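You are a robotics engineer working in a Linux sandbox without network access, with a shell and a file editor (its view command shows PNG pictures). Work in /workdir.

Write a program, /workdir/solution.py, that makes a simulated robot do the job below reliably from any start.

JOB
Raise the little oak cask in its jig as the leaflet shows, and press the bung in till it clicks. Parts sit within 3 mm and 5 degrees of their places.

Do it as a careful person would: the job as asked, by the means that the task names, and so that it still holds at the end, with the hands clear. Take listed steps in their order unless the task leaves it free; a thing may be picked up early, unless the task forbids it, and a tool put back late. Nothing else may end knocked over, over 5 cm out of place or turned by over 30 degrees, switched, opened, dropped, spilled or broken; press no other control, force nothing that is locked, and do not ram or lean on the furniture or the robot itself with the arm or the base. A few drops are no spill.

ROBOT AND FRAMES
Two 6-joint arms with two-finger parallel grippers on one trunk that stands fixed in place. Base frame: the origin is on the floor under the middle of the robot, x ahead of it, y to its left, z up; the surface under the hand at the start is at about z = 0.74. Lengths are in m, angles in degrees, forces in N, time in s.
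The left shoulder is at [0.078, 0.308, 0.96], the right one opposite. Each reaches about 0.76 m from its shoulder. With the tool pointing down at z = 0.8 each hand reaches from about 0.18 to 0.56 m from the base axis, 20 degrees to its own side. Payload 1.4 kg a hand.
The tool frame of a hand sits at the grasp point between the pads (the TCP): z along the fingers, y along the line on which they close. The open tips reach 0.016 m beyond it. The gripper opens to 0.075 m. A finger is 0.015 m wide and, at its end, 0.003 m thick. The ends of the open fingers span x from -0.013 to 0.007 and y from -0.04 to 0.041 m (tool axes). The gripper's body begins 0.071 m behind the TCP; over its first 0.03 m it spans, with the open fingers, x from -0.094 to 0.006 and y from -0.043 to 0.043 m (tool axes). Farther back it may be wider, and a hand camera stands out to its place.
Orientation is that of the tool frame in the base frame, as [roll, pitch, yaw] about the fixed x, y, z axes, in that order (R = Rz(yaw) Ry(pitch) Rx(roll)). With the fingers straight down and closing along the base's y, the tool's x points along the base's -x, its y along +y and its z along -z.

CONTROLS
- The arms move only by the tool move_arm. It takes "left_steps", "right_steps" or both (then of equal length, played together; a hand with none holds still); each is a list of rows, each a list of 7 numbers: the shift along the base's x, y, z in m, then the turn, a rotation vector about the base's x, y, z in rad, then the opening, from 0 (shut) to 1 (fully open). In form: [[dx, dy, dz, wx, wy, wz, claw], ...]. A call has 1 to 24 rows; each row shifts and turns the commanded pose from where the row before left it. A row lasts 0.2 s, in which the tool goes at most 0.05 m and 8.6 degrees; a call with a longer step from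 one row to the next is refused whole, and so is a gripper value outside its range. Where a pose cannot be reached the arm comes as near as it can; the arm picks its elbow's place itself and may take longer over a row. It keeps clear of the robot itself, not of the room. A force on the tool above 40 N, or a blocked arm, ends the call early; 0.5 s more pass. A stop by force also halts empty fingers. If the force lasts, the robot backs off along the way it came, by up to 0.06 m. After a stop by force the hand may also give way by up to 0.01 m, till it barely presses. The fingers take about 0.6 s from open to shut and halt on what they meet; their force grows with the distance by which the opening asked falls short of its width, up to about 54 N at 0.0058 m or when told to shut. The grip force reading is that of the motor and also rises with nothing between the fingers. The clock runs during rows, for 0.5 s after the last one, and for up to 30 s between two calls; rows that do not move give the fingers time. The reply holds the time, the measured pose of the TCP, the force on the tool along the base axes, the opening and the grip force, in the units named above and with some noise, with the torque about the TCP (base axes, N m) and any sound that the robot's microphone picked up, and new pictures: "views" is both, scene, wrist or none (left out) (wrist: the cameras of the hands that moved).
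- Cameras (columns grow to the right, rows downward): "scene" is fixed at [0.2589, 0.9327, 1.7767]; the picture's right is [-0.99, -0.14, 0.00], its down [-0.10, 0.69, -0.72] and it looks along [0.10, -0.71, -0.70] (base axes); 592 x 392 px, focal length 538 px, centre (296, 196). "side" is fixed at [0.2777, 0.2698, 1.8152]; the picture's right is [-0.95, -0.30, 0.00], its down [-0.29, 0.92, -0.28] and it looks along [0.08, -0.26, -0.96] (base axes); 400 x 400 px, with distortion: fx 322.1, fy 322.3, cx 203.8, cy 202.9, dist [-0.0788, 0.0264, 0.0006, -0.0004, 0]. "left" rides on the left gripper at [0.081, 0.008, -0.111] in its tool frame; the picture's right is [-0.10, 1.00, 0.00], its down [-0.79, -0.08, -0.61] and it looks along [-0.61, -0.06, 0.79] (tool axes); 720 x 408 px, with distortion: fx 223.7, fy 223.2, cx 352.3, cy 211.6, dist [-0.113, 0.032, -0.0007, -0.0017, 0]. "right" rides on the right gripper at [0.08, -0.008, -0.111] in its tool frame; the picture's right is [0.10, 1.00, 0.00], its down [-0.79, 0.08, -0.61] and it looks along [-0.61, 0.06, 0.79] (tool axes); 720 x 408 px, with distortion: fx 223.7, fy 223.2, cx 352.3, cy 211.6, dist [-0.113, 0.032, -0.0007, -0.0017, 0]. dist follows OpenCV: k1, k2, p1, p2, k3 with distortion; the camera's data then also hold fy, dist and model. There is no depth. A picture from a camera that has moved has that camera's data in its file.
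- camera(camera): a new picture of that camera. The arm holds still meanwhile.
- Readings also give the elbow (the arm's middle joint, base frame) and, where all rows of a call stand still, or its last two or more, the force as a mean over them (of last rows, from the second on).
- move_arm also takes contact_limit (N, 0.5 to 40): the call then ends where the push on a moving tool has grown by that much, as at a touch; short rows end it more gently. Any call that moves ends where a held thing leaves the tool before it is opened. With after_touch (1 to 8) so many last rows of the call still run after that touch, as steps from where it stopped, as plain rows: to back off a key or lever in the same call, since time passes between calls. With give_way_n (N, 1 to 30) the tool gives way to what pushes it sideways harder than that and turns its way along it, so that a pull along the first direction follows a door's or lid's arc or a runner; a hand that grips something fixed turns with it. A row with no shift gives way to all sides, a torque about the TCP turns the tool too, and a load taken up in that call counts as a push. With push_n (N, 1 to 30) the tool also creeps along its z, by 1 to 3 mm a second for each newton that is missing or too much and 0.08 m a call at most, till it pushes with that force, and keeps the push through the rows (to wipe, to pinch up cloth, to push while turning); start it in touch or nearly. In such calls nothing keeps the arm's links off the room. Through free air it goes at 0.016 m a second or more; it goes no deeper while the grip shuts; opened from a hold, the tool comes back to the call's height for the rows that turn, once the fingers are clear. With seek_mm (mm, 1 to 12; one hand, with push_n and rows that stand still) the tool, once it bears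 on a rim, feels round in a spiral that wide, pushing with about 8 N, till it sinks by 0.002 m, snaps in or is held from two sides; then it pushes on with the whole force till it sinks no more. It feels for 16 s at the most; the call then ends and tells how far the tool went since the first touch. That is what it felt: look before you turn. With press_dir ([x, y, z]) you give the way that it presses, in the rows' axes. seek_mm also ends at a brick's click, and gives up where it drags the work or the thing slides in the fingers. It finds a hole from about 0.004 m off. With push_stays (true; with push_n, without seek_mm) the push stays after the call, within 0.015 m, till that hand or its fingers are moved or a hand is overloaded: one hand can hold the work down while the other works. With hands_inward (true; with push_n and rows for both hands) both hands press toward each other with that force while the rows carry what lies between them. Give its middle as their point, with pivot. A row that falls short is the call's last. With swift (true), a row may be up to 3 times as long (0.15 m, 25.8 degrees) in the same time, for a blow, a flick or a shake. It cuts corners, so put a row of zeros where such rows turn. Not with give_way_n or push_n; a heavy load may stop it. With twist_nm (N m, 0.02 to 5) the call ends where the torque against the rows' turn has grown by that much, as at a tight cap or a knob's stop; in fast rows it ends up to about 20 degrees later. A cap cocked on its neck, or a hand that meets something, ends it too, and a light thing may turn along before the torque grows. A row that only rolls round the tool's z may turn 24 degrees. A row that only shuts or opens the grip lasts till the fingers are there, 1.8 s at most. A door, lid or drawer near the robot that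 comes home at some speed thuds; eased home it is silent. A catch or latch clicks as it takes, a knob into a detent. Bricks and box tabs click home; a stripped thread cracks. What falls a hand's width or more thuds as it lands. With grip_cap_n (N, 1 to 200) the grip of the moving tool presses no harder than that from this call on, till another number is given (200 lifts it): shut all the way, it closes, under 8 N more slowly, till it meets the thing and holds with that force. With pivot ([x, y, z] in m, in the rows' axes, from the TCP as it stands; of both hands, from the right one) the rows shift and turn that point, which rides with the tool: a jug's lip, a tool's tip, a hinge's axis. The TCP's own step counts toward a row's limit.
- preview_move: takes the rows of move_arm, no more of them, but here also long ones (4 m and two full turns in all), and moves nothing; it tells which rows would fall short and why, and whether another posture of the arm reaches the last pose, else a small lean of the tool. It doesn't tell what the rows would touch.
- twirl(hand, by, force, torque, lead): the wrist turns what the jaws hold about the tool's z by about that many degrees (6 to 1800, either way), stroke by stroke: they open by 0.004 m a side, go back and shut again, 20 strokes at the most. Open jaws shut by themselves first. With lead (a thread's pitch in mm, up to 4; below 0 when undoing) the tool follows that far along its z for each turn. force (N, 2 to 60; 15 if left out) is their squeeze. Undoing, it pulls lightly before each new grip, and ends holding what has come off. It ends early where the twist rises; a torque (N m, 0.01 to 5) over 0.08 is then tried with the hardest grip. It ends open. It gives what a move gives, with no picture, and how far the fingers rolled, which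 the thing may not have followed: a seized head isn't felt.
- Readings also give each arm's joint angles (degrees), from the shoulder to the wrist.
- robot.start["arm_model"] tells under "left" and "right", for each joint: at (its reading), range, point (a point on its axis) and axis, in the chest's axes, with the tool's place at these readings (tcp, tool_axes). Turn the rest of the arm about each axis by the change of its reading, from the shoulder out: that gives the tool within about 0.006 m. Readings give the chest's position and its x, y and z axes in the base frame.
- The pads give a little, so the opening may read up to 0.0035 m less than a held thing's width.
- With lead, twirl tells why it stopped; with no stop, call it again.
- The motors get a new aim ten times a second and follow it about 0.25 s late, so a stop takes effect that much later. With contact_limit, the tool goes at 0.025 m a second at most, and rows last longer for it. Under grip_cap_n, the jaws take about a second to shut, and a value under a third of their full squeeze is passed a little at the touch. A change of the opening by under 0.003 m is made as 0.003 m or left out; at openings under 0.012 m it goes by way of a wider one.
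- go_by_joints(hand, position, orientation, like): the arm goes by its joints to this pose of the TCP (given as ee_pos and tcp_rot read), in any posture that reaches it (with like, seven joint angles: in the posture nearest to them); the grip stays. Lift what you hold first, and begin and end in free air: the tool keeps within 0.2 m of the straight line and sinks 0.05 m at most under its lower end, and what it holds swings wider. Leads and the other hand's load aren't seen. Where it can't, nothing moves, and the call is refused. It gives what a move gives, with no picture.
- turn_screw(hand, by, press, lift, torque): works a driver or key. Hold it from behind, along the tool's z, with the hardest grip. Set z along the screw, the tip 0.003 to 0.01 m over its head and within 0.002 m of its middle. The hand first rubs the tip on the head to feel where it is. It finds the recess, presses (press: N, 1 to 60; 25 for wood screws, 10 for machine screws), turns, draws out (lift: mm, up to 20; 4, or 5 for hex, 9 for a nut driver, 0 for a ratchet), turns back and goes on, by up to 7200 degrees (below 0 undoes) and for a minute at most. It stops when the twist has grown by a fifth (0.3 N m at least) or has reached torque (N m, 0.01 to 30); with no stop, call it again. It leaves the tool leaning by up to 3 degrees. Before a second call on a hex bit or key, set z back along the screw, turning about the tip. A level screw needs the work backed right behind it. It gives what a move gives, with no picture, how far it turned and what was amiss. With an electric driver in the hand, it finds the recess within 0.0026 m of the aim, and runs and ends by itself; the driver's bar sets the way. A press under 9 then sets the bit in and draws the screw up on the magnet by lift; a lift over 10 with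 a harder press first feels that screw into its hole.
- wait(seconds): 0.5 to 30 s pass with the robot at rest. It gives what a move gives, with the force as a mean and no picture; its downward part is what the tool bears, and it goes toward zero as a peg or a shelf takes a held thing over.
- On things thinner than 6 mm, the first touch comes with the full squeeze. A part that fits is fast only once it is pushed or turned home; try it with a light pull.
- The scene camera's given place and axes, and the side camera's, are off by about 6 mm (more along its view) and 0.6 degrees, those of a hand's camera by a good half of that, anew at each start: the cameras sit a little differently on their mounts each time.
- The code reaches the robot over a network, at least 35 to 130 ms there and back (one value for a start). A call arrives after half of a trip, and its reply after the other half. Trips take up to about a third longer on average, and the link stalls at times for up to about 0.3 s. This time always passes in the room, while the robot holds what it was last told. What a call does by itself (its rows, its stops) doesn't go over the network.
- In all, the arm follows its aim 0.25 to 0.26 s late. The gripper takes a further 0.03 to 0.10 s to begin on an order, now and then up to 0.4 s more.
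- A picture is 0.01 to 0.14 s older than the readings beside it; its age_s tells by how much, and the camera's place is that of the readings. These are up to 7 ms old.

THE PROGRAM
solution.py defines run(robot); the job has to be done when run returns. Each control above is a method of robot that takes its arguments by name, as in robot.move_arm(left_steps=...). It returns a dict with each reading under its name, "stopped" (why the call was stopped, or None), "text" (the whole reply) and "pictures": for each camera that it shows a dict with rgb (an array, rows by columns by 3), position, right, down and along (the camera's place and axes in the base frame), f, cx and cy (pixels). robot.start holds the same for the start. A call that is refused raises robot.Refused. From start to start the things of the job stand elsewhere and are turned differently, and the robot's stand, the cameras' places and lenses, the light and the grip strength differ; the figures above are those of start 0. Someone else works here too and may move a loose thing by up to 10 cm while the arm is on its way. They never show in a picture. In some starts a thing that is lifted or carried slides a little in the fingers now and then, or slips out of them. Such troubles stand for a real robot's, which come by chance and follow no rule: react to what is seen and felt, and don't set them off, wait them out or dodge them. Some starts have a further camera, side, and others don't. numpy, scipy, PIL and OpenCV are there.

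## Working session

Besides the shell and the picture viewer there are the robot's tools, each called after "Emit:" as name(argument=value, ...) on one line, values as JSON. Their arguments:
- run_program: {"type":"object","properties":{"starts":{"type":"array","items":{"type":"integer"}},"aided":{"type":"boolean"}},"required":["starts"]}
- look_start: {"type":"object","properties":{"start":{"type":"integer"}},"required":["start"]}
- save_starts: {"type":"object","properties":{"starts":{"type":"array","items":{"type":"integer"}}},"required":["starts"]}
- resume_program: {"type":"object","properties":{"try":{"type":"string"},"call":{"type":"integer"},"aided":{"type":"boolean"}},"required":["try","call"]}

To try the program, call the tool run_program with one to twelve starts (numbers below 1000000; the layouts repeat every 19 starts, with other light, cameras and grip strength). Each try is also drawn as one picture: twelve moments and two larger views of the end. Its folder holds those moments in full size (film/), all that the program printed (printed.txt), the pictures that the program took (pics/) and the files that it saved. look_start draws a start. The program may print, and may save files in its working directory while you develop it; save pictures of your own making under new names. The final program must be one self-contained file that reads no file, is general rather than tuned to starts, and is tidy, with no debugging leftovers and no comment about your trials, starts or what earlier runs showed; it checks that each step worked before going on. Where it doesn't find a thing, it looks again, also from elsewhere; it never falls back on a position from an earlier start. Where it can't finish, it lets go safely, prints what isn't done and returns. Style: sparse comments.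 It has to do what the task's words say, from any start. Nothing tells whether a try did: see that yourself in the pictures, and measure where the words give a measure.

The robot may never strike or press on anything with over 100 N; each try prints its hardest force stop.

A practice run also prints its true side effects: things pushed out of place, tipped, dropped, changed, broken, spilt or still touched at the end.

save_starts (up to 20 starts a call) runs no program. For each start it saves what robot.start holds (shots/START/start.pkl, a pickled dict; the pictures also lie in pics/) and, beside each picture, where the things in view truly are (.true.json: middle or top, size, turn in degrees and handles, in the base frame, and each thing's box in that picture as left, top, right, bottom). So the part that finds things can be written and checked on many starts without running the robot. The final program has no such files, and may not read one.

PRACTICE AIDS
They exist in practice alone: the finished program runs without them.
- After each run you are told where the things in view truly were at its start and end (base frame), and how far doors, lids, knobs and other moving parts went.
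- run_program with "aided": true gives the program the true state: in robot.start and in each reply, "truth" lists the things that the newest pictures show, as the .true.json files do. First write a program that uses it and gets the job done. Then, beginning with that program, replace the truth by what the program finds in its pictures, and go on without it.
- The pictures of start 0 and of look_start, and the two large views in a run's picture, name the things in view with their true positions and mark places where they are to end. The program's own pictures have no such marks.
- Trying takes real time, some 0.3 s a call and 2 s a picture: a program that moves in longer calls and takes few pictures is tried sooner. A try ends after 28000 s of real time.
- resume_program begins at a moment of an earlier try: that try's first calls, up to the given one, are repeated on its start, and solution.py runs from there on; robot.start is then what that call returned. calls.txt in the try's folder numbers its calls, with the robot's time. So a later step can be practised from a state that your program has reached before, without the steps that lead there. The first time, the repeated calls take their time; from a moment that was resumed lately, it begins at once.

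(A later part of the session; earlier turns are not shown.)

```bash
cd /workdir && cat src/a_math.py src/b_chain.py src/c_arm.py src/g_hand.py src/h_room.py
```

```text
from contextlib import suppress
from itertools import product

import cv2
import numpy as np
from scipy.optimize import linear_sum_assignment
from scipy.sparse.csgraph import dijkstra
from scipy.spatial import ConvexHull
from scipy.spatial.distance import cdist
from scipy.spatial.transform import Rotation as Rot

MM = 0.001
inv = np.linalg.inv
norm = np.linalg.norm


def pose(p=(0, 0, 0), R=np.eye(3)):
    T = np.zeros(np.broadcast_shapes(np.shape(p)[:-1], np.shape(R)[:-2]) + (4, 4))
    T[..., :3, :3], T[..., :3, 3], T[..., 3, 3] = R, p, 1
    return T


def turn(axis, deg):
    return Rot.from_euler(axis, deg, degrees=True).as_matrix()


def apply(T, X):
    return np.asarray(X) @ T[:3, :3].T + T[:3, 3]


def twist(v):
    return pose(v[..., :3], Rot.from_rotvec(v[..., 3:]).as_matrix())


def gap(A, B):
    """Shift and rotation vector, in the outer frame, that take pose A to pose B."""
    return np.r_[B[:3, 3] - A[:3, 3], Rot.from_matrix(B[:3, :3] @ A[:3, :3].T).as_rotvec()]


def nudge(T, v):
    return pose(T[..., :3, 3] + v[..., :3], Rot.from_rotvec(v[..., 3:]).as_matrix() @ T[..., :3, :3])


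def spread(shift_mm, turn_deg):
    return np.r_[np.broadcast_to(shift_mm, 3) * MM, np.radians(np.broadcast_to(turn_deg, 3))]


def raised(T, dz):
    return pose((0, 0, dz)) @ T


def downward(yaw, lean=0):
    """Tool axes with the fingers down, leaning towards the heading yaw."""
    return turn('yz', [180 - lean, yaw])


def bearing(T):
    return np.degrees(np.arctan2(T[1, 0], T[0, 0]))


def wrap(deg):
    return (deg + 180) % 360 - 180


def polar(r, deg):
    return np.array([r * np.cos(np.radians(deg)), r * np.sin(np.radians(deg)), 0])


def box(*spans):
    """All combinations of the values."""
    return np.stack(np.meshgrid(*spans, indexing='ij'), -1).reshape(-1, len(spans))
class Chain:
    """Kinematics of one arm: a turntable, three parallel joints and a two-joint wrist."""
    USED = [0, 1, 3, 4, 5, 6]

    def __init__(self, model, chest):
        self.zero = np.array(model['at'])[self.USED]
        self.range = np.array(model['range'])[self.USED]
        self.point = apply(chest, np.array(model['point'])[self.USED])
        axis = np.array(model['axis'])[self.USED] @ chest[:3, :3].T
        self.axis = axis / norm(axis, axis=1)[:, None]
        self.tool = chest @ pose(model['tcp'], Rot.from_matrix(np.array(model['tool_axes']).T).as_matrix())
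        self.cross = np.cross(np.eye(3), self.axis[:, None])
        self.tool, self.point, self.axis = self.frames(np.array([0, 0, 90, 0, 90, 0]))
        self.zero = np.array([0., 0, 90, 0, 90, 0])
        self.cross = np.cross(np.eye(3), self.axis[:, None])
        p, a = self.point, self.axis
        wrist = p[4] + a[4] * ((p[5] - p[4]) @ a[4])
        self.wrist = apply(inv(self.tool), wrist)
        links = np.diff(np.vstack([p[1:4], wrist])[:, ::2], axis=0)
        self.length, self.slant = norm(links, axis=1), np.arctan2(*links.T)

    def frames(self, q):
        """Tool pose, and a point and the direction of each joint axis, for one posture or a stack of them."""
        angles = np.radians(q - self.zero)[..., None, None]
        R = np.eye(3) + np.sin(angles) * self.cross + (1 - np.cos(angles)) * (self.cross @ self.cross)
        links = pose(self.point - np.einsum('...kij,kj->...ki', R, self.point), R)
        for k in range(1, 6):
            links[..., k, :, :] = links[..., k - 1, :, :] @ links[..., k, :, :]
        points, axes = (np.einsum('...kij,kj->...ki', links[..., :3, :3], v) for v in (self.point, self.axis))
        return links[..., 5, :, :] @ self.tool, points + links[..., :3, 3], axes

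    def fk(self, q):
        return self.frames(q)[0]

    def jacobian(self, q, at=None):
        """Shift of a point that rides with the tool, and the tool's turn, for a degree of each joint."""
        T, points, axes = self.frames(q)
        return np.radians(np.hstack([np.cross(axes, (T[:3, 3] if at is None else at) - points), axes]).T)

    def ik(self, T):
        """Elbow-up joint angles for one pose or a stack of them; NaN beyond reach."""
        R = T[..., :3, :3]
        w = T[..., :3, 3] + R @ self.wrist - self.point[0]
        heading = np.arctan2(w[..., 1], w[..., 0])
        ahead = np.stack([np.cos(heading), np.sin(heading), 0 * heading], -1)
        side = np.cross([0, 0, 1], ahead)
        z = R[..., 2]
        pitch = np.arctan2((z * ahead).sum(-1), z[..., 2]) % (2 * np.pi)
        normal = ahead * np.cos(pitch)[..., None] - np.array([0, 0, 1]) * np.sin(pitch)[..., None]
        shoulder = self.point[1] - self.point[0]
        l1, l2, l3 = self.length
        x = np.hypot(w[..., 0], w[..., 1]) - shoulder[0] - l3 * np.sin(pitch)
        y = w[..., 2] - shoulder[2] - l3 * np.cos(pitch)
        c = (x * x + y * y - l1 * l1 - l2 * l2) / (2 * l1 * l2)
        bend = np.arccos(np.where(np.abs(c) < 1, c, np.nan))
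        upper = np.arctan2(x, y) - np.arctan2(l2 * np.sin(bend), l1 + l2 * np.cos(bend))
        q2 = upper - self.slant[0]
        q3 = upper + bend - self.slant[1] - q2
        hand = self.axis[0, 2]
        roll = np.arctan2(-(R[..., 1] * normal).sum(-1), (R[..., 0] * normal).sum(-1))
        q = [heading * hand, q2, q3, pitch - self.slant[2] - q2 - q3, -np.arcsin((z * side).sum(-1)) * hand, roll * hand]
        return np.degrees(np.stack(q, -1)) + self.zero

    def margin(self, q):
        """Degrees left to the nearest joint limit."""
        return np.nan_to_num(np.minimum(q - self.range[:, 0], self.range[:, 1] - q), nan=-99).min(-1)
OPEN = 0.075
MASSES = np.array([1.0, 0.45, 0.4, 0.6])
# For each joint, in degrees and degrees per N m of load: its lag in motion, the kick that frees it, and its droop.
FRICTION = np.array([(0.33, 0.46, 0.49, 0.51, 0.55, 0.54), (0, 0.11, 0.09, 0.65, 1.36, 0)])
STICTION = np.array([(0.35, -0.2, 0.8, 1.0, 1.15, 1.1), (0, 0.3, 0.2, 1.0, 2.4, 0)])
DROOP = np.array([0, 0.04, 0.07, 0.11, 0.9, 0])
# Its free play, how far it goes for a degree of kick beyond that, and the scatter of such a step.
PLAY = np.array([0.175, 0.075, 0.01, 0.03, 0.1, 0.07])
GAIN = np.array([1, 0.7, 0.6, 0.5, 0.57, 0.57])
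SCATTER = np.array([0.1, 0.13, 0.25, 0.14, 0.07, 0.08])
# How closely it comes to rest where it should.
RESTING = np.array([0.15, 0.27, 0.45, 0.42, 0.2, 0.2])


class Halted(Exception):
    """The robot ended a call early."""


class Arm:
    """One arm, driven in joint space so that the joints' friction and play can be made up for."""

    def __init__(self, robot, name):
        self.robot, self.name = robot, name
        self.chain = Chain(robot.start['arm_model'][name], pose(robot.start['chest position']))
        self.aim, self.doubt, self.mate = self.reading(robot.start), np.zeros((6, 6)), None
        self.q = self.motor = self.angles(robot.start)
        self.reply, self.width, self.opening = robot.start, robot.start[name + '_width'], OPEN
        self.lag, self.kick = np.zeros((2, 6)), np.zeros((2, 6))
        self.heard, self.lost = '', False

    def reading(self, reply):
        return pose(reply[self.name + '_ee_pos'], turn('xyz', reply[self.name + '_tcp_rot']))

    def angles(self, reply):
        """The motors' angles, refined by the reading of the tool's pose."""
        q, noise = np.array(reply[self.name + '_joint angles'])[Chain.USED], spread(0.17, 0.04)
        miss, J = gap(self.chain.fk(q), self.reading(reply)), self.chain.jacobian(q) / noise[:, None]
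        return q + np.linalg.solve(J.T @ J + np.eye(6) / 0.035 ** 2, J.T @ (miss / noise))

    def read(self, reply):
        self.reply, self.width = reply, reply[self.name + '_width']
        before, self.motor = self.motor, self.angles(reply)
        moved = np.where(np.abs(self.motor - before) > 0.08, self.motor - before, 0)
        self.q = self.motor + np.clip(self.q - before - moved, -PLAY, PLAY)

    def call(self, rows, **options):
        rows = [[*np.array(v, float).tolist(), float(self.opening / OPEN)] for v in rows]
        reply = self.robot.move_arm(**{self.name + '_steps': rows}, **options)
        self.read(reply)
        self.heard += reply.get('heard') or ''
        if reply['stopped']:
            self.lost |= 'left the tool' in reply['stopped']
            self.mate.read(reply)
            self.mate.forget()
        if reply['stopped'] or 'out of reach' in reply['text']:
            self.forget()
            raise Halted(reply['stopped'] or 'a pose was out of reach')

    def forget(self):
        """A stop leaves the commanded pose at about the measured one."""
        self.aim, self.doubt = self.reading(self.reply), np.diag(spread(2, 0.4) ** 2)

    def recall(self, miss, moved):
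        """Where the joints come to rest tells where the commanded pose really is."""
        H = inv(self.chain.jacobian(self.q))[moved]
        gain = self.doubt @ H.T @ inv(H @ self.doubt @ H.T + np.diag(RESTING[moved] ** 2))
        self.aim, self.doubt = nudge(self.aim, gain @ miss[moved]), self.doubt - gain @ H @ self.doubt

    def send(self, aims, **options):
        rows = []
        aims = np.clip(aims, *(self.chain.range + (0.3, -0.3)).T)
        aims[:, 2] = np.maximum(aims[:, 2], 22)
        for T in self.chain.fk(aims):
            v = gap(self.aim, T)
            for left in range(int(max(norm(v[:3]) / 0.048, norm(v[3:]) / 0.145)) + 1, 0, -1):
                v = gap(self.aim, T) / left
                # The robot takes rows to 0.1 mm and 0.01 degrees.
                rows.append(np.r_[v[:3].round(4), np.radians(np.degrees(v[3:]).round(2))])
                self.aim = nudge(self.aim, rows[-1])
        for part in np.array_split(rows, (len(rows) + 23) // 24):
            self.call(part, **options)

    def torque(self, q):
        """Rough torque of the arm's own weight about each joint."""
        T, p, axes = self.chain.frames(q)
        wrist = apply(T, self.chain.wrist)
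        middles = np.array([(p[2] + p[3]) / 2, (p[3] + wrist) / 2, wrist, apply(T, (-0.04, 0, -0.1))])
        carried = np.arange(6)[:, None] <= np.arange(2, 6)
        levers = ((middles - p[:, None]) * (MASSES * carried)[..., None]).sum(1)
        return (np.cross(levers, (0, 0, -9.81)) * axes).sum(1)

    def lead(self, q, way=0, table=FRICTION):
        """How far the aim has to be ahead of each motor to move it this way, or to leave it at ease."""
        load = self.torque(q)
        return way * (table[0] + table[1] * np.abs(load)) - DROOP * load

    def follow(self, path, rest=3, **options):
        """Goes along joint angles, one for each row, leading every joint by its lag."""
        aims, last, begun, way = [], self.q, self.q, np.zeros(6)
        for q in path:
            now = np.where(np.abs(q - last) > 0.02, np.sign(q - last), way)
            begun, way = np.where(now == way, begun, last), now
            side = (way > 0).astype(int), np.arange(6)
            lead = self.lead(q, way) + np.where(way == 0, self.motor - self.q, way * PLAY + self.lag[side])
            aims += [q + lead] if aims else [last + lead, q + lead]
            last = q
        self.send(aims + aims[-1:] * rest, **options)
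        moved = (self.motor - begun) * way > 0.5
        self.q = np.where(moved, self.motor - way * PLAY, self.q)
        if rest and np.abs(last - self.q).max() < 2.5:
            self.recall(self.q - last, moved)
        if rest and np.abs(last - self.q).max() < 1.2:
            self.lag[side] += 0.06 * moved * (last - self.q)

    def tap(self, change):
        """Small steps of some joints, each by a kick that lasts one row."""
        way, before = np.sign(change), self.motor
        side = (way > 0).astype(int), np.arange(6)
        goal = np.where(way == 0, before, self.q + change + way * PLAY)
        size = np.abs(goal - before)
        kick, rest = before + self.lead(goal, way, STICTION) + way * (size / GAIN + self.kick[side]), goal + self.lead(goal)
        rest[0] = kick[0]
        self.send([kick, rest, rest])
        self.kick *= 0.98
        self.kick[side] += np.abs(way) * np.clip(0.5 * (size - (self.motor - before) * way), -0.15, 0.15)
        self.kick = np.clip(self.kick, -0.4, 0.7)

    def relax(self):
        self.send([self.motor + self.lead(self.motor)])

    def fingers(self, opening, **options):
        self.opening = min(opening, OPEN)
        self.call(np.zeros((2, 6)), **options)

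    def clicked(self):
        return 'snap' in self.heard or 'click' in self.heard

    def photo(self):
        self.call(np.zeros((1, 6)), views='wrist')
        return Picture(self.reply['pictures'][self.name])
SAG = np.array([0, 0.04, 0, 0.22, 0.18, 0])
LONGEST_TAP = np.array([1, 0.8, 0.9, 1, 1.2, 1.5])
STIFFNESS, LONGEST_LEAD, WRIST_LEAD = np.radians([80, 80, 80, 10, 10, 10]), 10.5, 8.5
SLOP = np.array([0.09, 0.07, 0.07, 0.1, 0.08, 0.1])


class Hand(Arm):
    """An arm whose true place is learnt from its camera: joint offsets, sag, its stand and the camera's seat."""

    def __init__(self, robot, name, est):
        super().__init__(robot, name)
        self.est, self.held = est, None
        self.mount = inv(self.aim) @ camera_pose(robot.start['pictures'][name])
        self.offset, self.sag, self.slop, self.stand, self.tip, self.seat = (est.add(np.array(sigma)) for sigma in (
            [0.6, 0.9, 0.6, 3, 1.5, 3], [0, 0.04, 0.06, 0.15, 0.12, 0], SLOP,
            spread([13, 4, 5], [0.3, 0.8, 0]), spread(1, 0), spread(2.6, 0.3)))
        cube = apply(self.mount, box((-0.012, 0.012), (-0.012, 0.012), (-0.024, 0)))
        self.body = BODY + [Solid(cube)]

    def read(self, reply):
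        before = self.motor
        super().read(reply)
        moved = np.maximum(np.abs(self.motor - before) - 0.1, 0)
        self.est.fade(self.slop, np.exp(-moved / 15 - moved.sum() / 60 - 0.01), SLOP)

    def errors(self):
        """What is to be added to the joint angles, and the poses that go before and after the chain."""
        x, foot = self.est.x, pose(self.chain.point[0])
        angles = x[self.offset] + x[self.slop] + (SAG + x[self.sag]) * self.torque(self.q)
        return angles, foot @ twist(x[self.stand]) @ inv(foot), twist(x[self.tip])

    def tool(self, q=None):
        angles, before, after = self.errors()
        return before @ self.chain.fk((self.q if q is None else q) + angles) @ after

    T = property(tool)

    def solve(self, T):
        angles, before, after = self.errors()
        return self.chain.ik(inv(before) @ T @ inv(after)) - angles

    def camera(self):
        return self.tool() @ self.mount @ twist(self.est.x[self.seat])

    def motion(self):
        """How the tool moves with each estimated value."""
        J, T = np.zeros((6, len(self.est.x))), self.tool()
        angles, before, _ = self.errors()
        joints = at_origin(before[:3, 3]) @ both(before[:3, :3]) @ self.chain.jacobian(self.q + angles, np.zeros(3))
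        J[:, self.offset] = J[:, self.slop] = joints
        J[:, self.sag] = joints * self.torque(self.q)
        J[:, self.stand], J[:, self.tip] = at_origin(self.chain.point[0]), at_origin(T[:3, 3]) @ both(T[:3, :3])
        return J

    def camera_motion(self):
        J, T = self.motion(), self.camera()
        J[:, self.seat] = at_origin(T[:3, 3]) @ both(T[:3, :3])
        return J

    def through(self, *poses, step=0.008, **options):
        """Goes along straight lines from pose to pose, in rows of about that length."""
        path = []
        for a, b in zip((self.tool(),) + poses, poses):
            v = gap(a, b)
            path += list(self.solve(nudge(a, v * eased(int(max(norm(v[:3]) / step, norm(v[3:]) / 0.04)) + 2)[:, None])))
        if self.chain.margin(np.array(path)).min() < 0.3:
            raise Halted('a pose was out of reach')
        self.follow(path, **options)

    def rise(self, height):
        """Goes straight up, tipping the tool away from the shoulder as far as the arm's reach calls for."""
        side = np.cross(self.T[:3, 3] - self.chain.point[0], (0, 0, 1))
        tools = nudge(raised(self.T, height), np.outer(np.radians(range(0, 25, 2)), np.r_[0, 0, 0, side / norm(side)]))
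        q = self.solve(tools)
        self.through(tools[np.argmax((self.chain.margin(q) > 1) & (q[:, 2] > 28))])

    def bear(self, posture, at, force):
        """Presses down at a point: the shoulder drives, and the other joints keep their posture and take their share.

        What is too much for the wrist is taken off it by pushing a little ahead as well.
        """
        angles, before, _ = self.errors()
        leads = np.degrees(self.chain.jacobian(self.q + angles, apply(inv(before), at))[:3]) / STIFFNESS
        share, ahead = -force * leads[2], (at - self.chain.point[0])[:2] @ leads[:2]
        share -= ahead / ahead[3] * max(share[3] - WRIST_LEAD, 0)
        shoulder = np.eye(6)[1]
        aim = np.where(shoulder, self.motor, posture) + self.lead(self.motor, shoulder * (force > 0)) + share
        self.send([np.clip(aim, self.motor - LONGEST_LEAD, self.motor + LONGEST_LEAD)] * 3)

    def trim(self, goal, weights, at=np.eye(4), tries=7):
        """Taps the joints till the weighted miss of a frame that rides with the tool is below one.

        Returns the number of taps.
        """
        choices = (np.arange(1, 64)[:, None] >> np.arange(6)) & 1
        for taps in range(tries):
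            miss = gap(self.T @ at, goal)
            if norm(miss[:3]) > 0.014 or norm(miss[3:]) > np.radians(4):
                self.through(goal @ inv(at))
                return taps + 1
            miss = weights @ miss
            J = weights @ self.chain.jacobian(self.q, (self.chain.fk(self.q) @ at)[:3, 3])
            A = J * choices[:, None]
            steps = np.linalg.solve(A.transpose(0, 2, 1) @ A + 0.2 * np.eye(6), (miss @ A)[..., None])[..., 0]
            scatter = choices * (SCATTER + 0.15 * np.abs(steps)) * norm(J, axis=0)
            left = norm(miss - steps @ J.T, axis=1)
            cost = np.where(left < 0.75 * norm(miss), left ** 2 + 0.5 * (scatter ** 2).sum(1), np.inf)
            if norm(miss) < 1 or cost.min() == np.inf:
                return taps
            step = steps[cost.argmin()] * choices[cost.argmin()]
            self.tap(step / max(np.abs(step / LONGEST_TAP).max(), 1))
        return tries


def eased(count):
    t = np.linspace(0, 1, count + 1)[1:]
    return 0.5 * t + 0.5 * t * t * (3 - 2 * t)
class Solid:
    """A convex piece of the hand or of what it holds, in the tool's frame."""

    def __init__(self, points):
        hull = ConvexHull(points)
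        self.corners = hull.points[hull.vertices]
        self.planes = np.unique(hull.equations.round(5), axis=0).astype('f4')
        self.middle = self.corners.mean(0)
        self.size = norm(self.corners - self.middle, axis=1).max()

    def distance(self, tools, points, far, floor):
        """How far it is from the floor and from the points at each pose of the tool; below zero it cuts them."""
        out = np.minimum((tools[:, 2, :3] @ self.corners.T).min(1) + tools[:, 2, 3] - floor, far)
        middle = tools[:, :3, :3] @ self.middle + tools[:, :3, 3]
        i, j = np.nonzero(cdist(middle, points) < self.size + far)
        local = np.einsum('nab,na->nb', tools[i, :3, :3], points[j] - tools[i, :3, 3])
        np.minimum.at(out, i, (local @ self.planes[:, :3].T + self.planes[:, 3]).max(1))
        return out


def finger_solids(width, first=0):
    outline = finger_outline(width)
    return [Solid(outline[a:b].reshape(-1, 3) * (1, side, 1)) for a, b in [(0, 3), (2, 4), (3, 5)][first:]
            for side in (1, -1)]


BODY = [Solid(box(*np.array(spans) * MM)) for spans in [
    ((-94, 13), (-57, 57), (-105, -57)), ((-82, -6), (-40, 40), (-215, -105)), ((-10, 88), (-14, 14), (-127, -111))]]


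def crust(things):
    """Points on the things, about 5 mm apart, for the hand to keep clear of."""
    points = np.vstack([apply(t.T, t.mesh.dots) for t in things] + [np.zeros((1, 3))])
    return points[points[:, 2] > TABLE_Z + 0.006]


def clearance(solids, tools, points, far=0.03, floor=TABLE_Z):
    tools = np.reshape(tools, (-1, 4, 4))
    return np.min([s.distance(tools, points, far, floor) for s in solids], 0)


def skeleton(chain, q):
    """Points along the forearm, the hand and its camera."""
    T, joints, _ = chain.frames(q)
    ends = [joints[..., 2, :], joints[..., 3, :]] + [T[..., :3, :3] @ p + T[..., :3, 3] for p in np.array(
        [(-0.044, 0, -0.19), (-0.044, 0, -0.08), (0, 0, -0.02), (0.05, 0, -0.118)])]
    return np.stack([a + (b - a) * t for a, b in zip(ends, ends[1:]) for t in (0.25, 0.5, 0.75, 1)], -2)


def between(a, b, step):
    n = int(np.ceil(np.abs(b - a).max() / step)) + 1
    return a + (b - a) * np.linspace(0, 1, n + 1)[1:, None]
```

```bash
cd /workdir && cat src/d_mesh.py src/e_kit.py src/f_track.py; cat see.py
```

```text
TABLE_Z = 0.74
TABLE, GREEN, OAK, CHAR, BLACK, STEEL, RED, FINGER, HIDDEN = range(9)
# Log colour of each material against the table's, and how much darker its upright faces are.
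COLOUR = np.array([(0, 0, 0), (-0.76, -0.44, -0.38), (-0.04, -0.16, -0.3), (-1.0, -1.05, -1.1), (-1.02, -1.04, -1.04),
                   (-0.07, 0.04, 0.26), (-0.18, -0.8, -0.72), (-1.1, -1.1, -1.1), (0, 0, 0)])
SHADE = np.outer([0, 0.34, 0.5, 0.2, 0.39, 0.53, 0.55, 0, 0], [0.85, 0.95, 1.25])
BACKDROPS = np.array([(0, 0, 0), (0, 0, 0), (0.1, 0.2, 0.4), (-0.85, -0.8, -0.6), (-0.85, -0.8, -0.6)])
CONTRAST = np.array([(1, 1, 1), (8, -8, 0), (3, 3, -6)])


class Mesh:
    """Closed triangle mesh that knows which two faces meet at each edge."""

    def __init__(self, *pieces, creases=True):
        starts = np.cumsum([0] + [len(p[0]) for p in pieces])
        self.V = np.vstack([p[0] for p in pieces])
        self.F = np.vstack([p[1] + s for p, s in zip(pieces, starts)])
        self.stuff = np.concatenate([p[2] for p in pieces])
        a, b, c = self.V[self.F.T]
        n = np.cross(b - a, c - a)
        self.N = n / (norm(n, axis=1)[:, None] + 1e-15)
        faces = {}
        for i, f in enumerate(self.F.tolist()):
            for k in range(3):
                faces.setdefault(tuple(sorted((f[k], f[k - 1]))), []).append(i)
        faces = {e: f for e, f in faces.items() if len(f) == 2}
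        self.E, self.EF = np.array(list(faces)), np.array(list(faces.values()))
        sharp, border = np.einsum('ij,ij->i', *self.N[self.EF.T]) < 0.85, np.ptp(self.stuff[self.EF], axis=1) > 0
        self.drawn = border | (sharp & creases)
        a, b = self.V[self.E[sharp | border].T]
        dots = np.vstack([a + (b - a) * t for t in np.linspace(0, 1, 13)])
        dots = dots[np.argsort(-dots[:, 2], kind='stable')]
        self.dots = dots[np.unique((dots / 0.006).round(), axis=0, return_index=True)[1]]


def ears(outline):
    """Triangles that fill a flat, possibly concave outline."""
    P = outline - outline.mean(0)
    normal = np.cross(P, np.roll(P, -1, 0)).sum(0)
    left, out = list(range(len(P))), []

    def area(a, b, c):
        return np.cross(P[b] - P[a], P[c] - P[a]) @ normal

    while len(left) > 3:
        corners = [(left[i - 2], left[i - 1], left[i]) for i in range(len(left))]
        free = [(a, b, c) for a, b, c in corners if area(a, b, c) > 1e-16 and not any(
            min(area(a, b, k), area(b, c, k), area(c, a, k)) > -1e-16 for k in left if k not in (a, b, c))]
        out.append(min(free or corners, key=lambda t: norm(P[t[0]] - P[t[2]])))
        left.remove(out[-1][1])
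    return out + [tuple(left)]


def loft(rings, stuff, ring=False):
    """Skin over a stack of outlines, closed into a ring or by a cap at both ends."""
    rings = np.array(rings, float)
    n, m = rings.shape[:2]
    stuff = np.broadcast_to(stuff, m)
    F, S = [], []
    for i in range(n if ring else n - 1):
        for k in range(m):
            a, b = i * m + k, i * m + (k + 1) % m
            c, d = (i + 1) % n * m + (k + 1) % m, (i + 1) % n * m + k
            F += [(a, b, c), (a, c, d)]
            S += [stuff[k]] * 2
    if not ring:
        for a, b, c in ears(rings[0]):
            F += [(a, c, b), tuple((n - 1) * m + np.array([a, b, c]))]
            S += [stuff[0]] * 2
    V, F = rings.reshape(-1, 3), np.array(F)
    if np.linalg.det(V[F] - V.mean(0)).sum() < 0:
        F = F[:, ::-1]
    return V, F, np.array(S)


def lathe(profile, stuff, n=48):
    a = np.arange(n) * 2 * np.pi / n
    return loft([[(r * np.cos(t), r * np.sin(t), z) for r, z in profile] for t in a], stuff, ring=True)


def moved(piece, T):
    return apply(T, piece[0]), piece[1], piece[2]


class Lens:
    def __init__(self, pic):
        self.f = np.array([pic['f'], pic.get('fy', pic['f'])])
        self.c = np.array([pic['cx'], pic['cy']])
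        self.k = np.array(pic.get('dist', [0] * 5), float)
        self.size = np.array(pic['rgb'].shape[1::-1])

    def pixels(self, X):
        z = np.maximum(X[..., 2], 1e-3)
        x, y = X[..., 0] / z, X[..., 1] / z
        k1, k2, p1, p2, k3 = self.k
        r = x * x + y * y
        g = 1 + r * (k1 + r * (k2 + r * k3))
        return np.stack([x * g + 2 * p1 * x * y + p2 * (r + 2 * x * x),
                         y * g + 2 * p2 * x * y + p1 * (r + 2 * y * y)], -1) * self.f + self.c

    def rays(self, uv):
        uv = np.array(uv, float).reshape(-1, 1, 2)
        K = np.array([[self.f[0], 0, self.c[0]], [0, self.f[1], self.c[1]], [0, 0, 1]])
        n = cv2.undistortPointsIter(uv, K, self.k, None, None, (1, 25, 0)) if len(uv) else uv
        return np.c_[n.reshape(-1, 2), np.ones(len(n))]

    def inside(self, uv, margin):
        return np.all((uv > margin) & (uv < self.size - 1 - margin), -1)


def camera_pose(pic):
    axes = np.array([pic['right'], pic['down'], pic['along']], float).T
    return pose(pic['position'], Rot.from_matrix(axes).as_matrix())


class Scene:
    """Meshes at their poses, as one camera sees them."""

    def __init__(self, lens, camera, placed):
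        self.lens, self.camera, self.placed, self.front = lens, camera, [], []
        faces = []
        for i, (mesh, T) in enumerate(placed):
            C = inv(camera) @ T
            front = np.einsum('ij,ij->i', mesh.N, inv(C)[:3, 3] - mesh.V[mesh.F[:, 0]]) > 0
            P = apply(C, mesh.V)[mesh.F]
            keep = front & (P[..., 2].min(1) > 0.008) & (np.abs(np.linalg.det(P)) > 1e-15)
            faces.append((P[keep], mesh.stuff[keep], mesh.N[keep] @ T[2, :3], np.full(keep.sum(), i)))
            self.placed.append((mesh, C))
            self.front.append(front)
        P, stuff, up, owner = map(np.concatenate, zip(*faces))
        self.stuff, self.up, self.owner = np.r_[stuff, TABLE], np.r_[up, 1], np.r_[owner, -1]
        flat = (P[..., :2] / P[..., 2:]).astype('f4')
        self.low, self.high = flat.min(1), flat.max(1)
        self.solve = inv(P.transpose(0, 2, 1))

    def cast(self, rays):
        """Depth at which each ray (z = 1) first meets a face, and that face; -1 is the background."""
        depth, face = np.full(len(rays), np.inf), np.full(len(rays), -1)
        order = np.argsort(rays[:, 0])
        for part in np.array_split(order, len(order) // 150 + 1) if len(order) else []:
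            xy = rays[part, :2].astype('f4')
            near = np.flatnonzero(((self.high >= xy.min(0)) & (self.low <= xy.max(0))).all(1))
            (x, y), lo, hi = xy.T[:, :, None], self.low[near], self.high[near]
            i, j = np.nonzero((x >= lo[:, 0]) & (x <= hi[:, 0]) & (y >= lo[:, 1]) & (y <= hi[:, 1]))
            i, j = part[i], near[j]
            w = np.einsum('nij,nj->ni', self.solve[j], rays[i])
            hit = w.min(1) >= 0
            z = 1 / w[hit].sum(1)
            far_first = np.argsort(-z)
            i = i[hit][far_first]
            depth[i], face[i] = z[far_first], j[hit][far_first]
        return depth, face

    def outline(self, index, spacing=3.0):
        """Points on the visible edges of one mesh, with the step in colour to be expected across each."""
        mesh, C = self.placed[index]
        front = self.front[index][mesh.EF]
        edges = np.flatnonzero((front[:, 0] != front[:, 1]) | (front.all(1) & mesh.drawn))
        ends = apply(C, mesh.V[mesh.E[edges]])
        uv = self.lens.pixels(ends)
        ok = (ends[..., 2].min(1) > 0.015) & self.lens.inside(uv, -80).all(1)
        edges, uv = edges[ok], uv[ok]
        length = np.r_[0, np.cumsum(norm(uv[:, 1] - uv[:, 0], axis=1))]
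        at = np.arange(spacing / 2, length[-1], spacing)
        k = np.searchsorted(length, at) - 1
        edge, t = edges[k], ((at - length[k]) / (length[k + 1] - length[k]))[:, None]
        a, b = mesh.V[mesh.E[edge].T]
        X = a + (b - a) * t
        P = apply(C, X)
        uv = self.lens.pixels(P)
        d = self.lens.pixels(apply(C, X + (b - a) * 0.01)) - uv
        normal = d[:, ::-1] * [1, -1] / (norm(d, axis=1)[:, None] + 1e-12)
        ok = self.lens.inside(uv, 4)
        ok[ok] = self.cast(P[ok] / P[ok, 2:])[0] > P[ok, 2] - 4e-4
        rise = apply(self.camera, P)[:, 2] - self.camera[2, 3]
        high = self.camera[2, 3] + rise - TABLE_Z > -0.07 * rise / norm(P, axis=1)
        out = select(dict(X=X, uv=uv, normal=normal, high=high, edge=edge, t=t), ok)
        beside = out['uv'][:, None] + out['normal'][:, None] * np.array([[-2.6], [-0.7], [0.7], [2.6]])
        face = self.cast(self.lens.rays(beside))[1].reshape(-1, 4)
        stuff = self.stuff[face]
        shade = SHADE[stuff] * (np.maximum(self.up[face], -0.2)[..., None] - 1)
        backdrop = ((stuff == TABLE) & out['high'][:, None])[..., None]
        colours = np.array([COLOUR[stuff] + shade * dim + backdrop * behind
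                            for dim, behind in zip((1, 0.2, 0.6, 1, 0.2), BACKDROPS)])
        steps = np.einsum('k,vnkc->nvc', [-0.8, -0.2, 0.2, 0.8], colours)
        share = np.einsum('nkc,nc->nk', np.diff(colours[0], axis=1), steps[:, 0])
        rival = np.abs(share[:, ::2]).max(1)
        steps = steps @ CONTRAST.T
        out['step'], out['lone'], out['border'] = steps[:, 0], share[:, 1] > 2 * rival, stuff[:, 1] != stuff[:, 2]
        mirrored = steps[:, :1] * np.where((stuff == BLACK).any(1)[:, None, None], (1, 0, 0), 1)
        steps = np.concatenate([steps, mirrored], 1)
        out['steps'] = np.where(norm(steps, axis=2, keepdims=True) > 0.7, steps, steps[:, :1])
        clear = (share[:, 1] > 0.8 * rival) & (norm(out['step'], axis=1) > 0.7)
        return select(out, clear & (stuff != HIDDEN).all(1))


def select(points, keep):
    return {k: v[keep] for k, v in points.items()}


def sample(image, uv):
    uv = uv.astype('f4')
    return cv2.remap(image, uv[..., 0], uv[..., 1], cv2.INTER_LINEAR, borderMode=cv2.BORDER_REPLICATE)


def likeness(seen, expected):
    """How well steps in colour match the expected ones, from 0 to 1."""
    size = norm(expected, axis=-1)
    along = (seen * expected).sum(-1) / size
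    astray = np.sqrt(np.maximum((seen * seen).sum(-1) - along ** 2, 0))
    return np.clip((along - 0.6 * astray) / (0.6 * size), 0, 1)


class Picture:
    def __init__(self, pic):
        self.lens = Lens(pic)
        self.rgb = cv2.GaussianBlur(pic['rgb'].astype('f4'), (0, 0), 0.6)
        self.tone = np.log(self.rgb + 12) @ CONTRAST.T.astype('f4')

    def edges(self, points, reach):
        """Offset along each point's normal to the edge that suits it best, and how well it does."""
        offsets = np.arange(-np.ceil(reach) - 2, np.ceil(reach) + 2.1, 0.5)
        n = points['normal'][:, None]
        uv = points['uv'][:, None] + n * offsets[:, None]
        rgb = sum(sample(self.rgb, uv + n[..., ::-1] * [s, -s]) for s in (-1, 0, 1)) / 3
        tone = np.log(rgb + 12) @ CONTRAST.T
        suits = likeness((tone[:, 8:] - tone[:, :-8])[:, None], points['steps'][:, :, None]).max(1)
        slope = rgb[:, 2:] - rgb[:, :-2]
        step = rgb[:, 8:] - rgb[:, :-8]
        step /= norm(step, axis=2, keepdims=True) + 1e-6
        a, b, c = ((slope[:, k:slope.shape[1] - 6 + k] * step).sum(2) for k in (2, 3, 4))
        merit = ((b >= a) & (b > c)) * suits * np.sqrt(np.maximum(b, 0)) * np.exp(-(offsets[4:-4] / reach) ** 2)
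        k = np.arange(len(merit)), merit.argmax(1)
        fine = 0.25 * (a[k] - c[k]) / np.minimum(a[k] - 2 * b[k] + c[k], -1e-6)
        return offsets[4:-4][k[1]] + np.clip(fine, -0.5, 0.5), suits[k] * (merit[k] > 0)
JIG_HEIGHT, STAVE_HEIGHT, RING, PITCH, RACK_FLOOR = np.array([16, 140, 47, 56, 8]) * MM


def round_thing(profile, stuff, n=48):
    return lathe(np.array(profile) * MM, stuff, n)


def prism(outline, ys, stuff):
    return loft([[(x * MM, y * MM, z * MM) for x, z in outline] for y in ys], stuff)


def jig_mesh():
    post = [(73, 0), (73, 46), (64, 46), (60.4, 40), (60.4, 36), (58, 36), (58, 12), (55.4, 6), (55.4, 0)]
    posts = [moved(prism(post, (-6, 6), GREEN), pose(R=turn('z', a))) for a in range(45, 360, 90)]
    plate = [(0.1, -4), (15.5, -4), (16.4, 0), (78, 0), (78, -15.8), (0.1, -15.8)]
    return Mesh(round_thing(plate, GREEN, 64), *posts)


def rack_piece(count):
    half = count * 28 + 3.4
    channel = [(-18.8, 0), (18.8, 0), (18.8, 49.3), (8.4, 49.3), (8.4, 8), (-8.4, 8), (-8.4, 49.3), (-18.8, 49.3)]
    return prism(channel, np.linspace(-half, half, 2 * count), GREEN)


def rack_slots(count):
    return [pose((0.0013, (k - (count - 1) / 2) * PITCH, RACK_FLOOR), turn('z', 180)) for k in range(count)]


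def stave_piece():
    """The origin is the middle of the foot; x points out of the cask."""
    half = [(0, 51, 2), (8, 51, 0), (15.8, 51, 0), (15.85, 53.4, 0), (33, 55.8, 0), (50, 56.2, 0), (50.05, 58.4, 0)]
    levels = half + [(70, 59.7, 0)] + [(140 - z, outer, inset) for z, outer, inset in half[::-1]]
    rings = []
    for z, outer, inset in levels:
        arcs = [(r, a * (19.9 - np.degrees(inset / r))) for r, way in ((outer, 1), (42.7, -1))
                for a in way * np.linspace(-1, 1, 5)]
        rings.append([polar(r * MM, a) + (-RING, 0, z * MM) for r, a in arcs])
    return loft(rings, [OAK] * 5 + [CHAR] * 4 + [OAK])


def hoop_mesh(radius, height, stuff):
    return Mesh(round_thing([(radius - 1.7, 0), (radius, 0), (radius, height), (radius - 1.7, height)], stuff))


def finger_outline(width):
    # Rows: height, back edge, front edge, inner face, outer face.
    levels = np.array([(16, -3.8, 7, 0.1, 2.7), (4, -13.8, 7.2, 0, 4.5), (-15, -30, 7.6, 0.8, 8.3),
                       (-35, -47.4, 8, 1.7, 16.4), (-57, -86, 8.4, 2.6, 24.9)]) * MM
    return np.array([[(a, i, z), (b, i, z), (b, o, z), (a, o, z)] for z, a, b, i, o in levels]) + (0, width / 2, 0)


def hand_mesh(width):
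    finger = finger_outline(width) - (0.0014, 0, 0.0023)
    body = [[(x, y * (0.032 + max(width / 2, 0.025)), z) for x, y in [(-0.094, -1), (0.013, -1), (0.013, 1), (-0.094, 1)]]
            for z in (-0.13, -0.052)]
    return Mesh(loft(finger, FINGER), loft(finger * (1, -1, 1), FINGER), loft(body, HIDDEN))


MESH = {
    'jig': jig_mesh(),
    'stave': Mesh(stave_piece(), creases=False),
    'long rack': Mesh(rack_piece(5)),
    'short rack': Mesh(rack_piece(4)),
    'small hoop': hoop_mesh(54, 16, BLACK),
    'large hoop': hoop_mesh(59, 14, STEEL),
    'bottom': Mesh(round_thing([(0.1, 0), (14, 0), (14, 8.5), (42, 8.5), (42, 18), (39.3, 20.7), (0.1, 20.7)], OAK),
                   prism([(-7.8, 20.7), (7.8, 20.7), (7.8, 34), (-7.8, 34)], (-31.6, 31.6), OAK)),
    'head': Mesh(round_thing([(11.6, 0), (39.3, 0), (42, 2.7), (42, 8), (52.5, 8), (52.5, 13.6), (51.2, 15.1),
                              (19.7, 15.1), (19.7, 29), (11.6, 29)], OAK)),
    'bung': Mesh(round_thing([(0.1, 0), (8.55, 0), (10.3, 4.7), (10.3, 14.1), (13.6, 14.1), (13.6, 26), (11.3, 28),
                              (0.1, 28)], RED, 24), creases=False),
}
SLOTS = {'long rack': rack_slots(5), 'short rack': rack_slots(4)}
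STOCKED = Mesh(rack_piece(4), *[moved(stave_piece(), T) for T in rack_slots(4)])
def at_origin(p):
    """Turns a shift and turn about the point p into the same motion about the origin."""
    A = np.eye(6)
    A[:3, 3:] = np.cross(p, np.eye(3)).T
    return A


def both(R):
    return np.kron(np.eye(2), R)


class Filter:
    """Everything that is estimated, as one vector with its covariance."""

    def __init__(self):
        self.x, self.P = np.zeros(0), np.zeros((0, 0))

    def add(self, sigma):
        n, k = len(self.x), len(sigma)
        self.x, self.P = np.pad(self.x, (0, k)), np.pad(self.P, (0, k))
        self.reset(slice(n, n + k), sigma)
        return slice(n, n + k)

    def reset(self, at, sigma, follows=0):
        """Begins some values anew; their errors may follow those of the others."""
        A = np.eye(len(self.x))
        A[at] = follows
        self.x[at], self.P = 0, A @ self.P @ A.T
        self.loosen(at, sigma)

    def loosen(self, at, sigma):
        self.P[at, at] += np.diag(np.square(sigma))

    def fade(self, at, keep, sigma):
        self.x[at] *= keep
        self.P[at] *= keep[:, None]
        self.P[:, at] *= keep
        self.loosen(at, sigma * np.sqrt(1 - keep ** 2))


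class Thing:
    """A part or fixture. Its pose is kept in the frame of what carries it: a hand, the jig or else the room."""

    def __init__(self, est, kind, T, sigma):
        self.est, self.kind, self.mesh = est, kind, MESH[kind]
        self.rest, self.carrier, self.play, self.at = T, None, None, est.add(sigma)
        self.seen, self.shown = 0.0, 0

    @property
    def held(self):
        return isinstance(self.carrier, Arm)

    @property
    def frame(self):
        return self.carrier.T if self.carrier else np.eye(4)

    @property
    def local(self):
        return nudge(self.rest, self.est.x[self.at])

    @property
    def T(self):
        return self.frame @ self.local

    def put(self, T, sigma, carrier=None, follows=None):
        """Sets the pose; its error may follow the motion of something in the room."""
        A = 0 if follows is None else inv(at_origin(T[:3, 3])) @ follows
        self.carrier, self.play = carrier, None
        self.rest = inv(self.frame) @ T
        self.est.reset(self.at, sigma, A)

    def seat(self, T, play, carrier):
        """Takes it to lie in a seat, which it can leave only by the given play."""
        self.put(T, play, carrier)
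        self.play = play

    def shake(self, sigma):
        """Allows for its having moved: about its origin, or while it is held about the pads and the tool's axes."""
        B = at_origin(-self.local[:3, 3] * self.held) * sigma
        self.est.P[self.at, self.at] += B @ B.T

    def stir(self):
        """Allows for what it may have done between two pictures."""
        if self.play is not None:
            self.est.fade(self.at, np.full(6, 0.9), self.play)
        else:
            self.shake(spread(0.15, 0.3) if self.held else spread([0.4, 0.4, 0.1], 0.3))

    def motion(self):
        J = self.carrier.motion() if self.carrier else np.zeros((6, len(self.est.x)))
        J[:, self.at] = at_origin(self.T[:3, 3]) @ both(self.frame[:3, :3])
        return J


class Fingers:
    kind = 'fingers'

    def __init__(self, hand):
        self.mesh, self.T, self.motion = hand_mesh(hand.width), hand.tool(), hand.motion


def pixel_gradient(lens, camera, points, T):
    """How far each edge point moves along its normal for a small motion of its body."""
    X = apply(T, points['X'])
    P = apply(inv(camera), X)
    uv = lens.pixels(P)
    G = np.stack([((lens.pixels(P + 1e-6 * e) - uv) * points['normal']).sum(1) for e in camera[:3, :3]], 1) / 1e-6
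    return np.c_[G, np.cross(X, G)], ((uv - points['uv']) * points['normal']).sum(1)


def suit(tone, uv, normal, step, beside):
    return likeness(sample(tone, uv + beside * normal) - sample(tone, uv - beside * normal), step).mean(-1)


def hunt(picture, camera, mesh, start, half, step=0.003, few=50):
    """The best shift of a mesh on a level plane, up to half each way, and how well it suits the picture there."""
    points = Scene(picture.lens, camera, [(mesh, start)]).outline(0)
    if len(points['X']) < 12:
        return 0.0, start
    points = select(points, np.linspace(0, len(points['X']) - 1, few).astype(int))
    span = np.arange(-half, half + step / 2, step)
    shifts = box(span, span, [0])
    X = apply(inv(camera) @ start, points['X']) + (shifts @ camera[:3, :3])[:, None]
    merit = suit(picture.tone, picture.lens.pixels(X.astype('f4')), points['normal'], points['step'], 2)
    return merit.max(), pose(shifts[merit.argmax()]) @ start


def search(est, hand, picture, things, others=()):
    """Moves the estimate, as far as the first thing's place is in doubt, to where the edges suit the picture best."""
    camera, rng = hand.camera(), np.random.default_rng(0)
    scene = Scene(picture.lens, camera, [(b.mesh, b.T) for b in list(things) + list(others)])
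    motions = [thing.motion() - hand.camera_motion() for thing in things]
    w, U = np.linalg.eigh(motions[0] @ est.P @ motions[0].T)
    basis = est.P @ motions[0].T @ U / np.sqrt(w + 1e-12)
    found = []
    for i, (thing, J) in enumerate(zip(things, motions)):
        points = scene.outline(i, 4.0)
        X = apply(thing.T, points['X'])
        shifts = [J[:3] @ b + np.cross(J[3:] @ b, X) for b in basis.T]
        found.append((apply(inv(camera), X), np.stack(shifts, 1) @ camera[:3, :3], points['normal'], points['step']))
    X, shifts, normal, step = map(np.concatenate, zip(*found))
    if len(X) < 10:
        return 0.0
    tries, width = np.zeros((1, 6)), 1.3
    for count, beside, few in ((3000, 4, 120), (1200, 3, 200), (600, 2, 300), (300, 1.5, 300)):
        k = slice(None, None, len(X) // few + 1)
        tries = np.r_[tries, tries[rng.integers(len(tries), size=count)] + width * rng.normal(size=(count, 6))]
        uv = picture.lens.pixels(X[k] + np.tensordot(tries, shifts[k], (1, 1)))
        tone = cv2.GaussianBlur(picture.tone, (0, 0), beside / 3)
        merit = suit(tone, uv, normal[k], step[k], beside) - 0.002 * (tries ** 2).sum(1)
        tries, width = tries[np.argsort(-merit)[:count // 60]], width * 0.35
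    est.x = est.x + basis @ tries[0]
    return merit.max()


def align(est, hand, picture, things, others=(), rough=False):
    """Corrects the estimate so that the things' edges lie on the picture's; the others only hide them."""
    x0, P = est.x.copy(), est.P
    if rough:
        search(est, hand, picture, things, others)
    for limit in (7, 4, 2.5, 2):
        bodies = list(things) + list(others)
        camera = hand.camera()
        scene = Scene(picture.lens, camera, [(b.mesh, b.T) for b in bodies])
        found, widest = [], 0
        for i, thing in enumerate(things):
            points = scene.outline(i)
            thing.points, thing.shown, thing.seen = points, len(points['X']), 0.0
            if thing.shown > 5:
                J = thing.motion() - hand.camera_motion()
                G = pixel_gradient(picture.lens, camera, points, thing.T)[0]
                doubt = np.sqrt(np.percentile(np.einsum('ni,ij,nj->n', G, J @ P @ J.T, G), 80))
                reach = min(limit, 2 + 2.5 * doubt)
                offset, suits = picture.edges(points, reach)
                thing.seen = np.average(np.minimum(2 * suits, 1) * (np.abs(offset) < 1.3), weights=points['border'] + 0.1)
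                found.append((thing, J, G, offset, suits * np.where(points['lone'], 1, 0.3), reach))
        step, total = np.zeros(len(x0)), np.zeros_like(P)
        for scale in (0.7, 0.4, 0.3):
            total, pull = np.zeros_like(P), np.zeros(len(x0))
            for thing, J, G, offset, weight, reach in found:
                w = weight / (1 + ((offset - G @ (J @ step)) / (scale * reach)) ** 2) ** 2 / (0.5 + 0.15 * reach) ** 2
                A = at_origin(thing.T[:3, 3]) * spread(0.12, 0.1)
                H = G.T @ (G * w[:, None])
                soften = inv(np.eye(6) + H @ A @ A.T)
                total += J.T @ soften @ H @ J
                pull += J.T @ soften @ G.T @ (w * offset)
            step = np.linalg.solve(np.eye(len(x0)) + P @ total, P @ pull + x0 - est.x)
        est.x = est.x + step
    after = np.linalg.solve(np.eye(len(x0)) + P @ total, P)
    est.P = (after + after.T) / 2
# see.py run calls [focus kind[:dz] | -] [f] [cols] [nodraw]
from zv import *
class Un(pickle.Unpickler):
    robot=None
    def find_class(s,m,n): return globals()[n] if n in globals() and m.split('.')[0] not in('numpy','builtins','scipy') else super().find_class(m,n)
    def persistent_load(s,k): return None if k in('robot','reply') else MESH[k]
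def folder(r): return glob.glob(f'runs/{r}*')[0]
def state(r,k): return Un(open(f'{folder(r)}/state{k}.pkl','rb')).load()[1]
def shots(r):
    S,L,N=pickle.load(open(folder(r)+'/log.pkl','rb'));return {s[0]:s for s in S if len(s[5])>1},L,N
def picture(r,n,h,S=None):
    fs=sorted(glob.glob(f'{folder(r)}/pics/*_{h}.png'),key=lambda f:int(os.path.basename(f).split('_')[0]))[1:];ns=[k for k in S if S[k][1]==h];return pic(fs[len(fs)-len(ns)+ns.index(n)])
def true(L,n,base=0):
    t=L[n-1-base][1].get('truth') or [];return t['things'] if isinstance(t,dict) else t
MID={'stave':(.004,0,.07),'bung':(0,0,.014),'head':(0,0,.0145),'bottom':(0,0,.017),'small hoop':(0,0,.008),'large hoop':(0,0,.007)}
def error(L,s,t):
    c=apply(t[1],MID[t[0]]);m=[x for x in true(L,s[0]) if t[0] in x['name']]
    if not m: return np.full(3,np.nan),None
    x=min(m,key=lambda x:norm(c-x['centre']));return (c-x['centre'])*1000,x
def bodies(s):
    th=[]
    for k,T,*_ in s[5]: th.append(Still(MESH[k],T));th[-1].kind=k
    f=Still(hand_mesh(s[4]),s[3]);f.kind='fingers';return th+[f]
def rounded(v):
    v=np.array(v,float)[...,:6];return np.concatenate([v[...,:3].round(4),np.radians(np.degrees(v[...,3:]).round(2))],-1)
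if __name__=='__main__':
    a=sys.argv+[None]*5;r=a[1];S,L,N=shots(r);ims=[];cols=int(a[5] or 3)
    for n in eval('['+a[2]+']'):
        n=max(k for k in S if k<=n);s=S[n];p=picture(r,n,s[1],S);th=bodies(s)
        if a[3] in(None,'-'):
            sc=Scene(Lens(p),s[2],[(t.mesh,t.T) for t in th])
            for i,t in enumerate(th): t.points=sc.outline(i)
            im=overlay(p,th[:-1],1.0)
        else:
            k,_,d=a[3].partition(':');T=s[3] if k=='tool' else next(t[1] for t in s[5] if t[4]) if k=='held' else min((t[1] for t in s[5] if t[0].startswith(k)),key=lambda T:norm((T-s[3])[:3,3]))
            d=eval(d or '0');im=zoomed(p,s[2],th,apply(T,np.array(d if np.ndim(d) else (0,0,d))*MM),float(a[4] or 700),draw=not a[6])
        cv2.putText(im,str(n),(4,16),0,.6,(0,255,0),2);ims.append(im)
    grid(ims,cols)
```

```bash
cd /workdir && export OMP_NUM_THREADS=1 && grep -A40 "STEP 16" runs/029_start36/notes.txt | cut -c1-220; python3 see.py 029_start36 716,717,718,719,720,721 bung:14 600 3
```

```text
696 STEP 16 ('bung',) 168
715 plan 0.5191 right bung [ 548.5 -336.5] lean 32 [ 0.  0. 90.]
722 setback it has been moved
722 plan 0.5392 right bung [ 548.4 -336.6] lean 32 [ 0.  0. 90.]
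729 setback it has been moved
729 plan 0.6129 right bung [ 548.3 -336.4] lean 32 [ 0.  0. 90.]
736 setback it has been moved
736 plan 0.5462 right bung [ 548.4 -336.4] lean 32 [ 0.  0. 90.]
743 setback it has been moved
743 plan 0.5114 right bung [ 548.6 -336.5] lean 32 [ 0.  0. 90.]
750 setback it has been moved
750 plan 0.4809 right bung [ 549.  -336.4] lean 32 [ 0.  0. 90.]
757 setback it has been moved
757 plan 0.5042 right bung [ 548.8 -336.5] lean 32 [ 0.  0. 90.]
764 setback it has been moved
764 plan 0.5225 right bung [ 548.8 -336.3] lean 32 [ -0.  -0. -90.]
771 setback it has been moved
771 plan 0.5105 right bung [ 549.  -336.3] lean 32 [ 0.  0. 90.]
778 setback it has been moved
778 plan 0.494 right bung [ 549.2 -336.5] lean 32 [ 0.  0. 90.]
785 setback it has been moved
785 FAIL Failed('too many setbacks') [('fit', 1848), ('attempt', 1839)]
```

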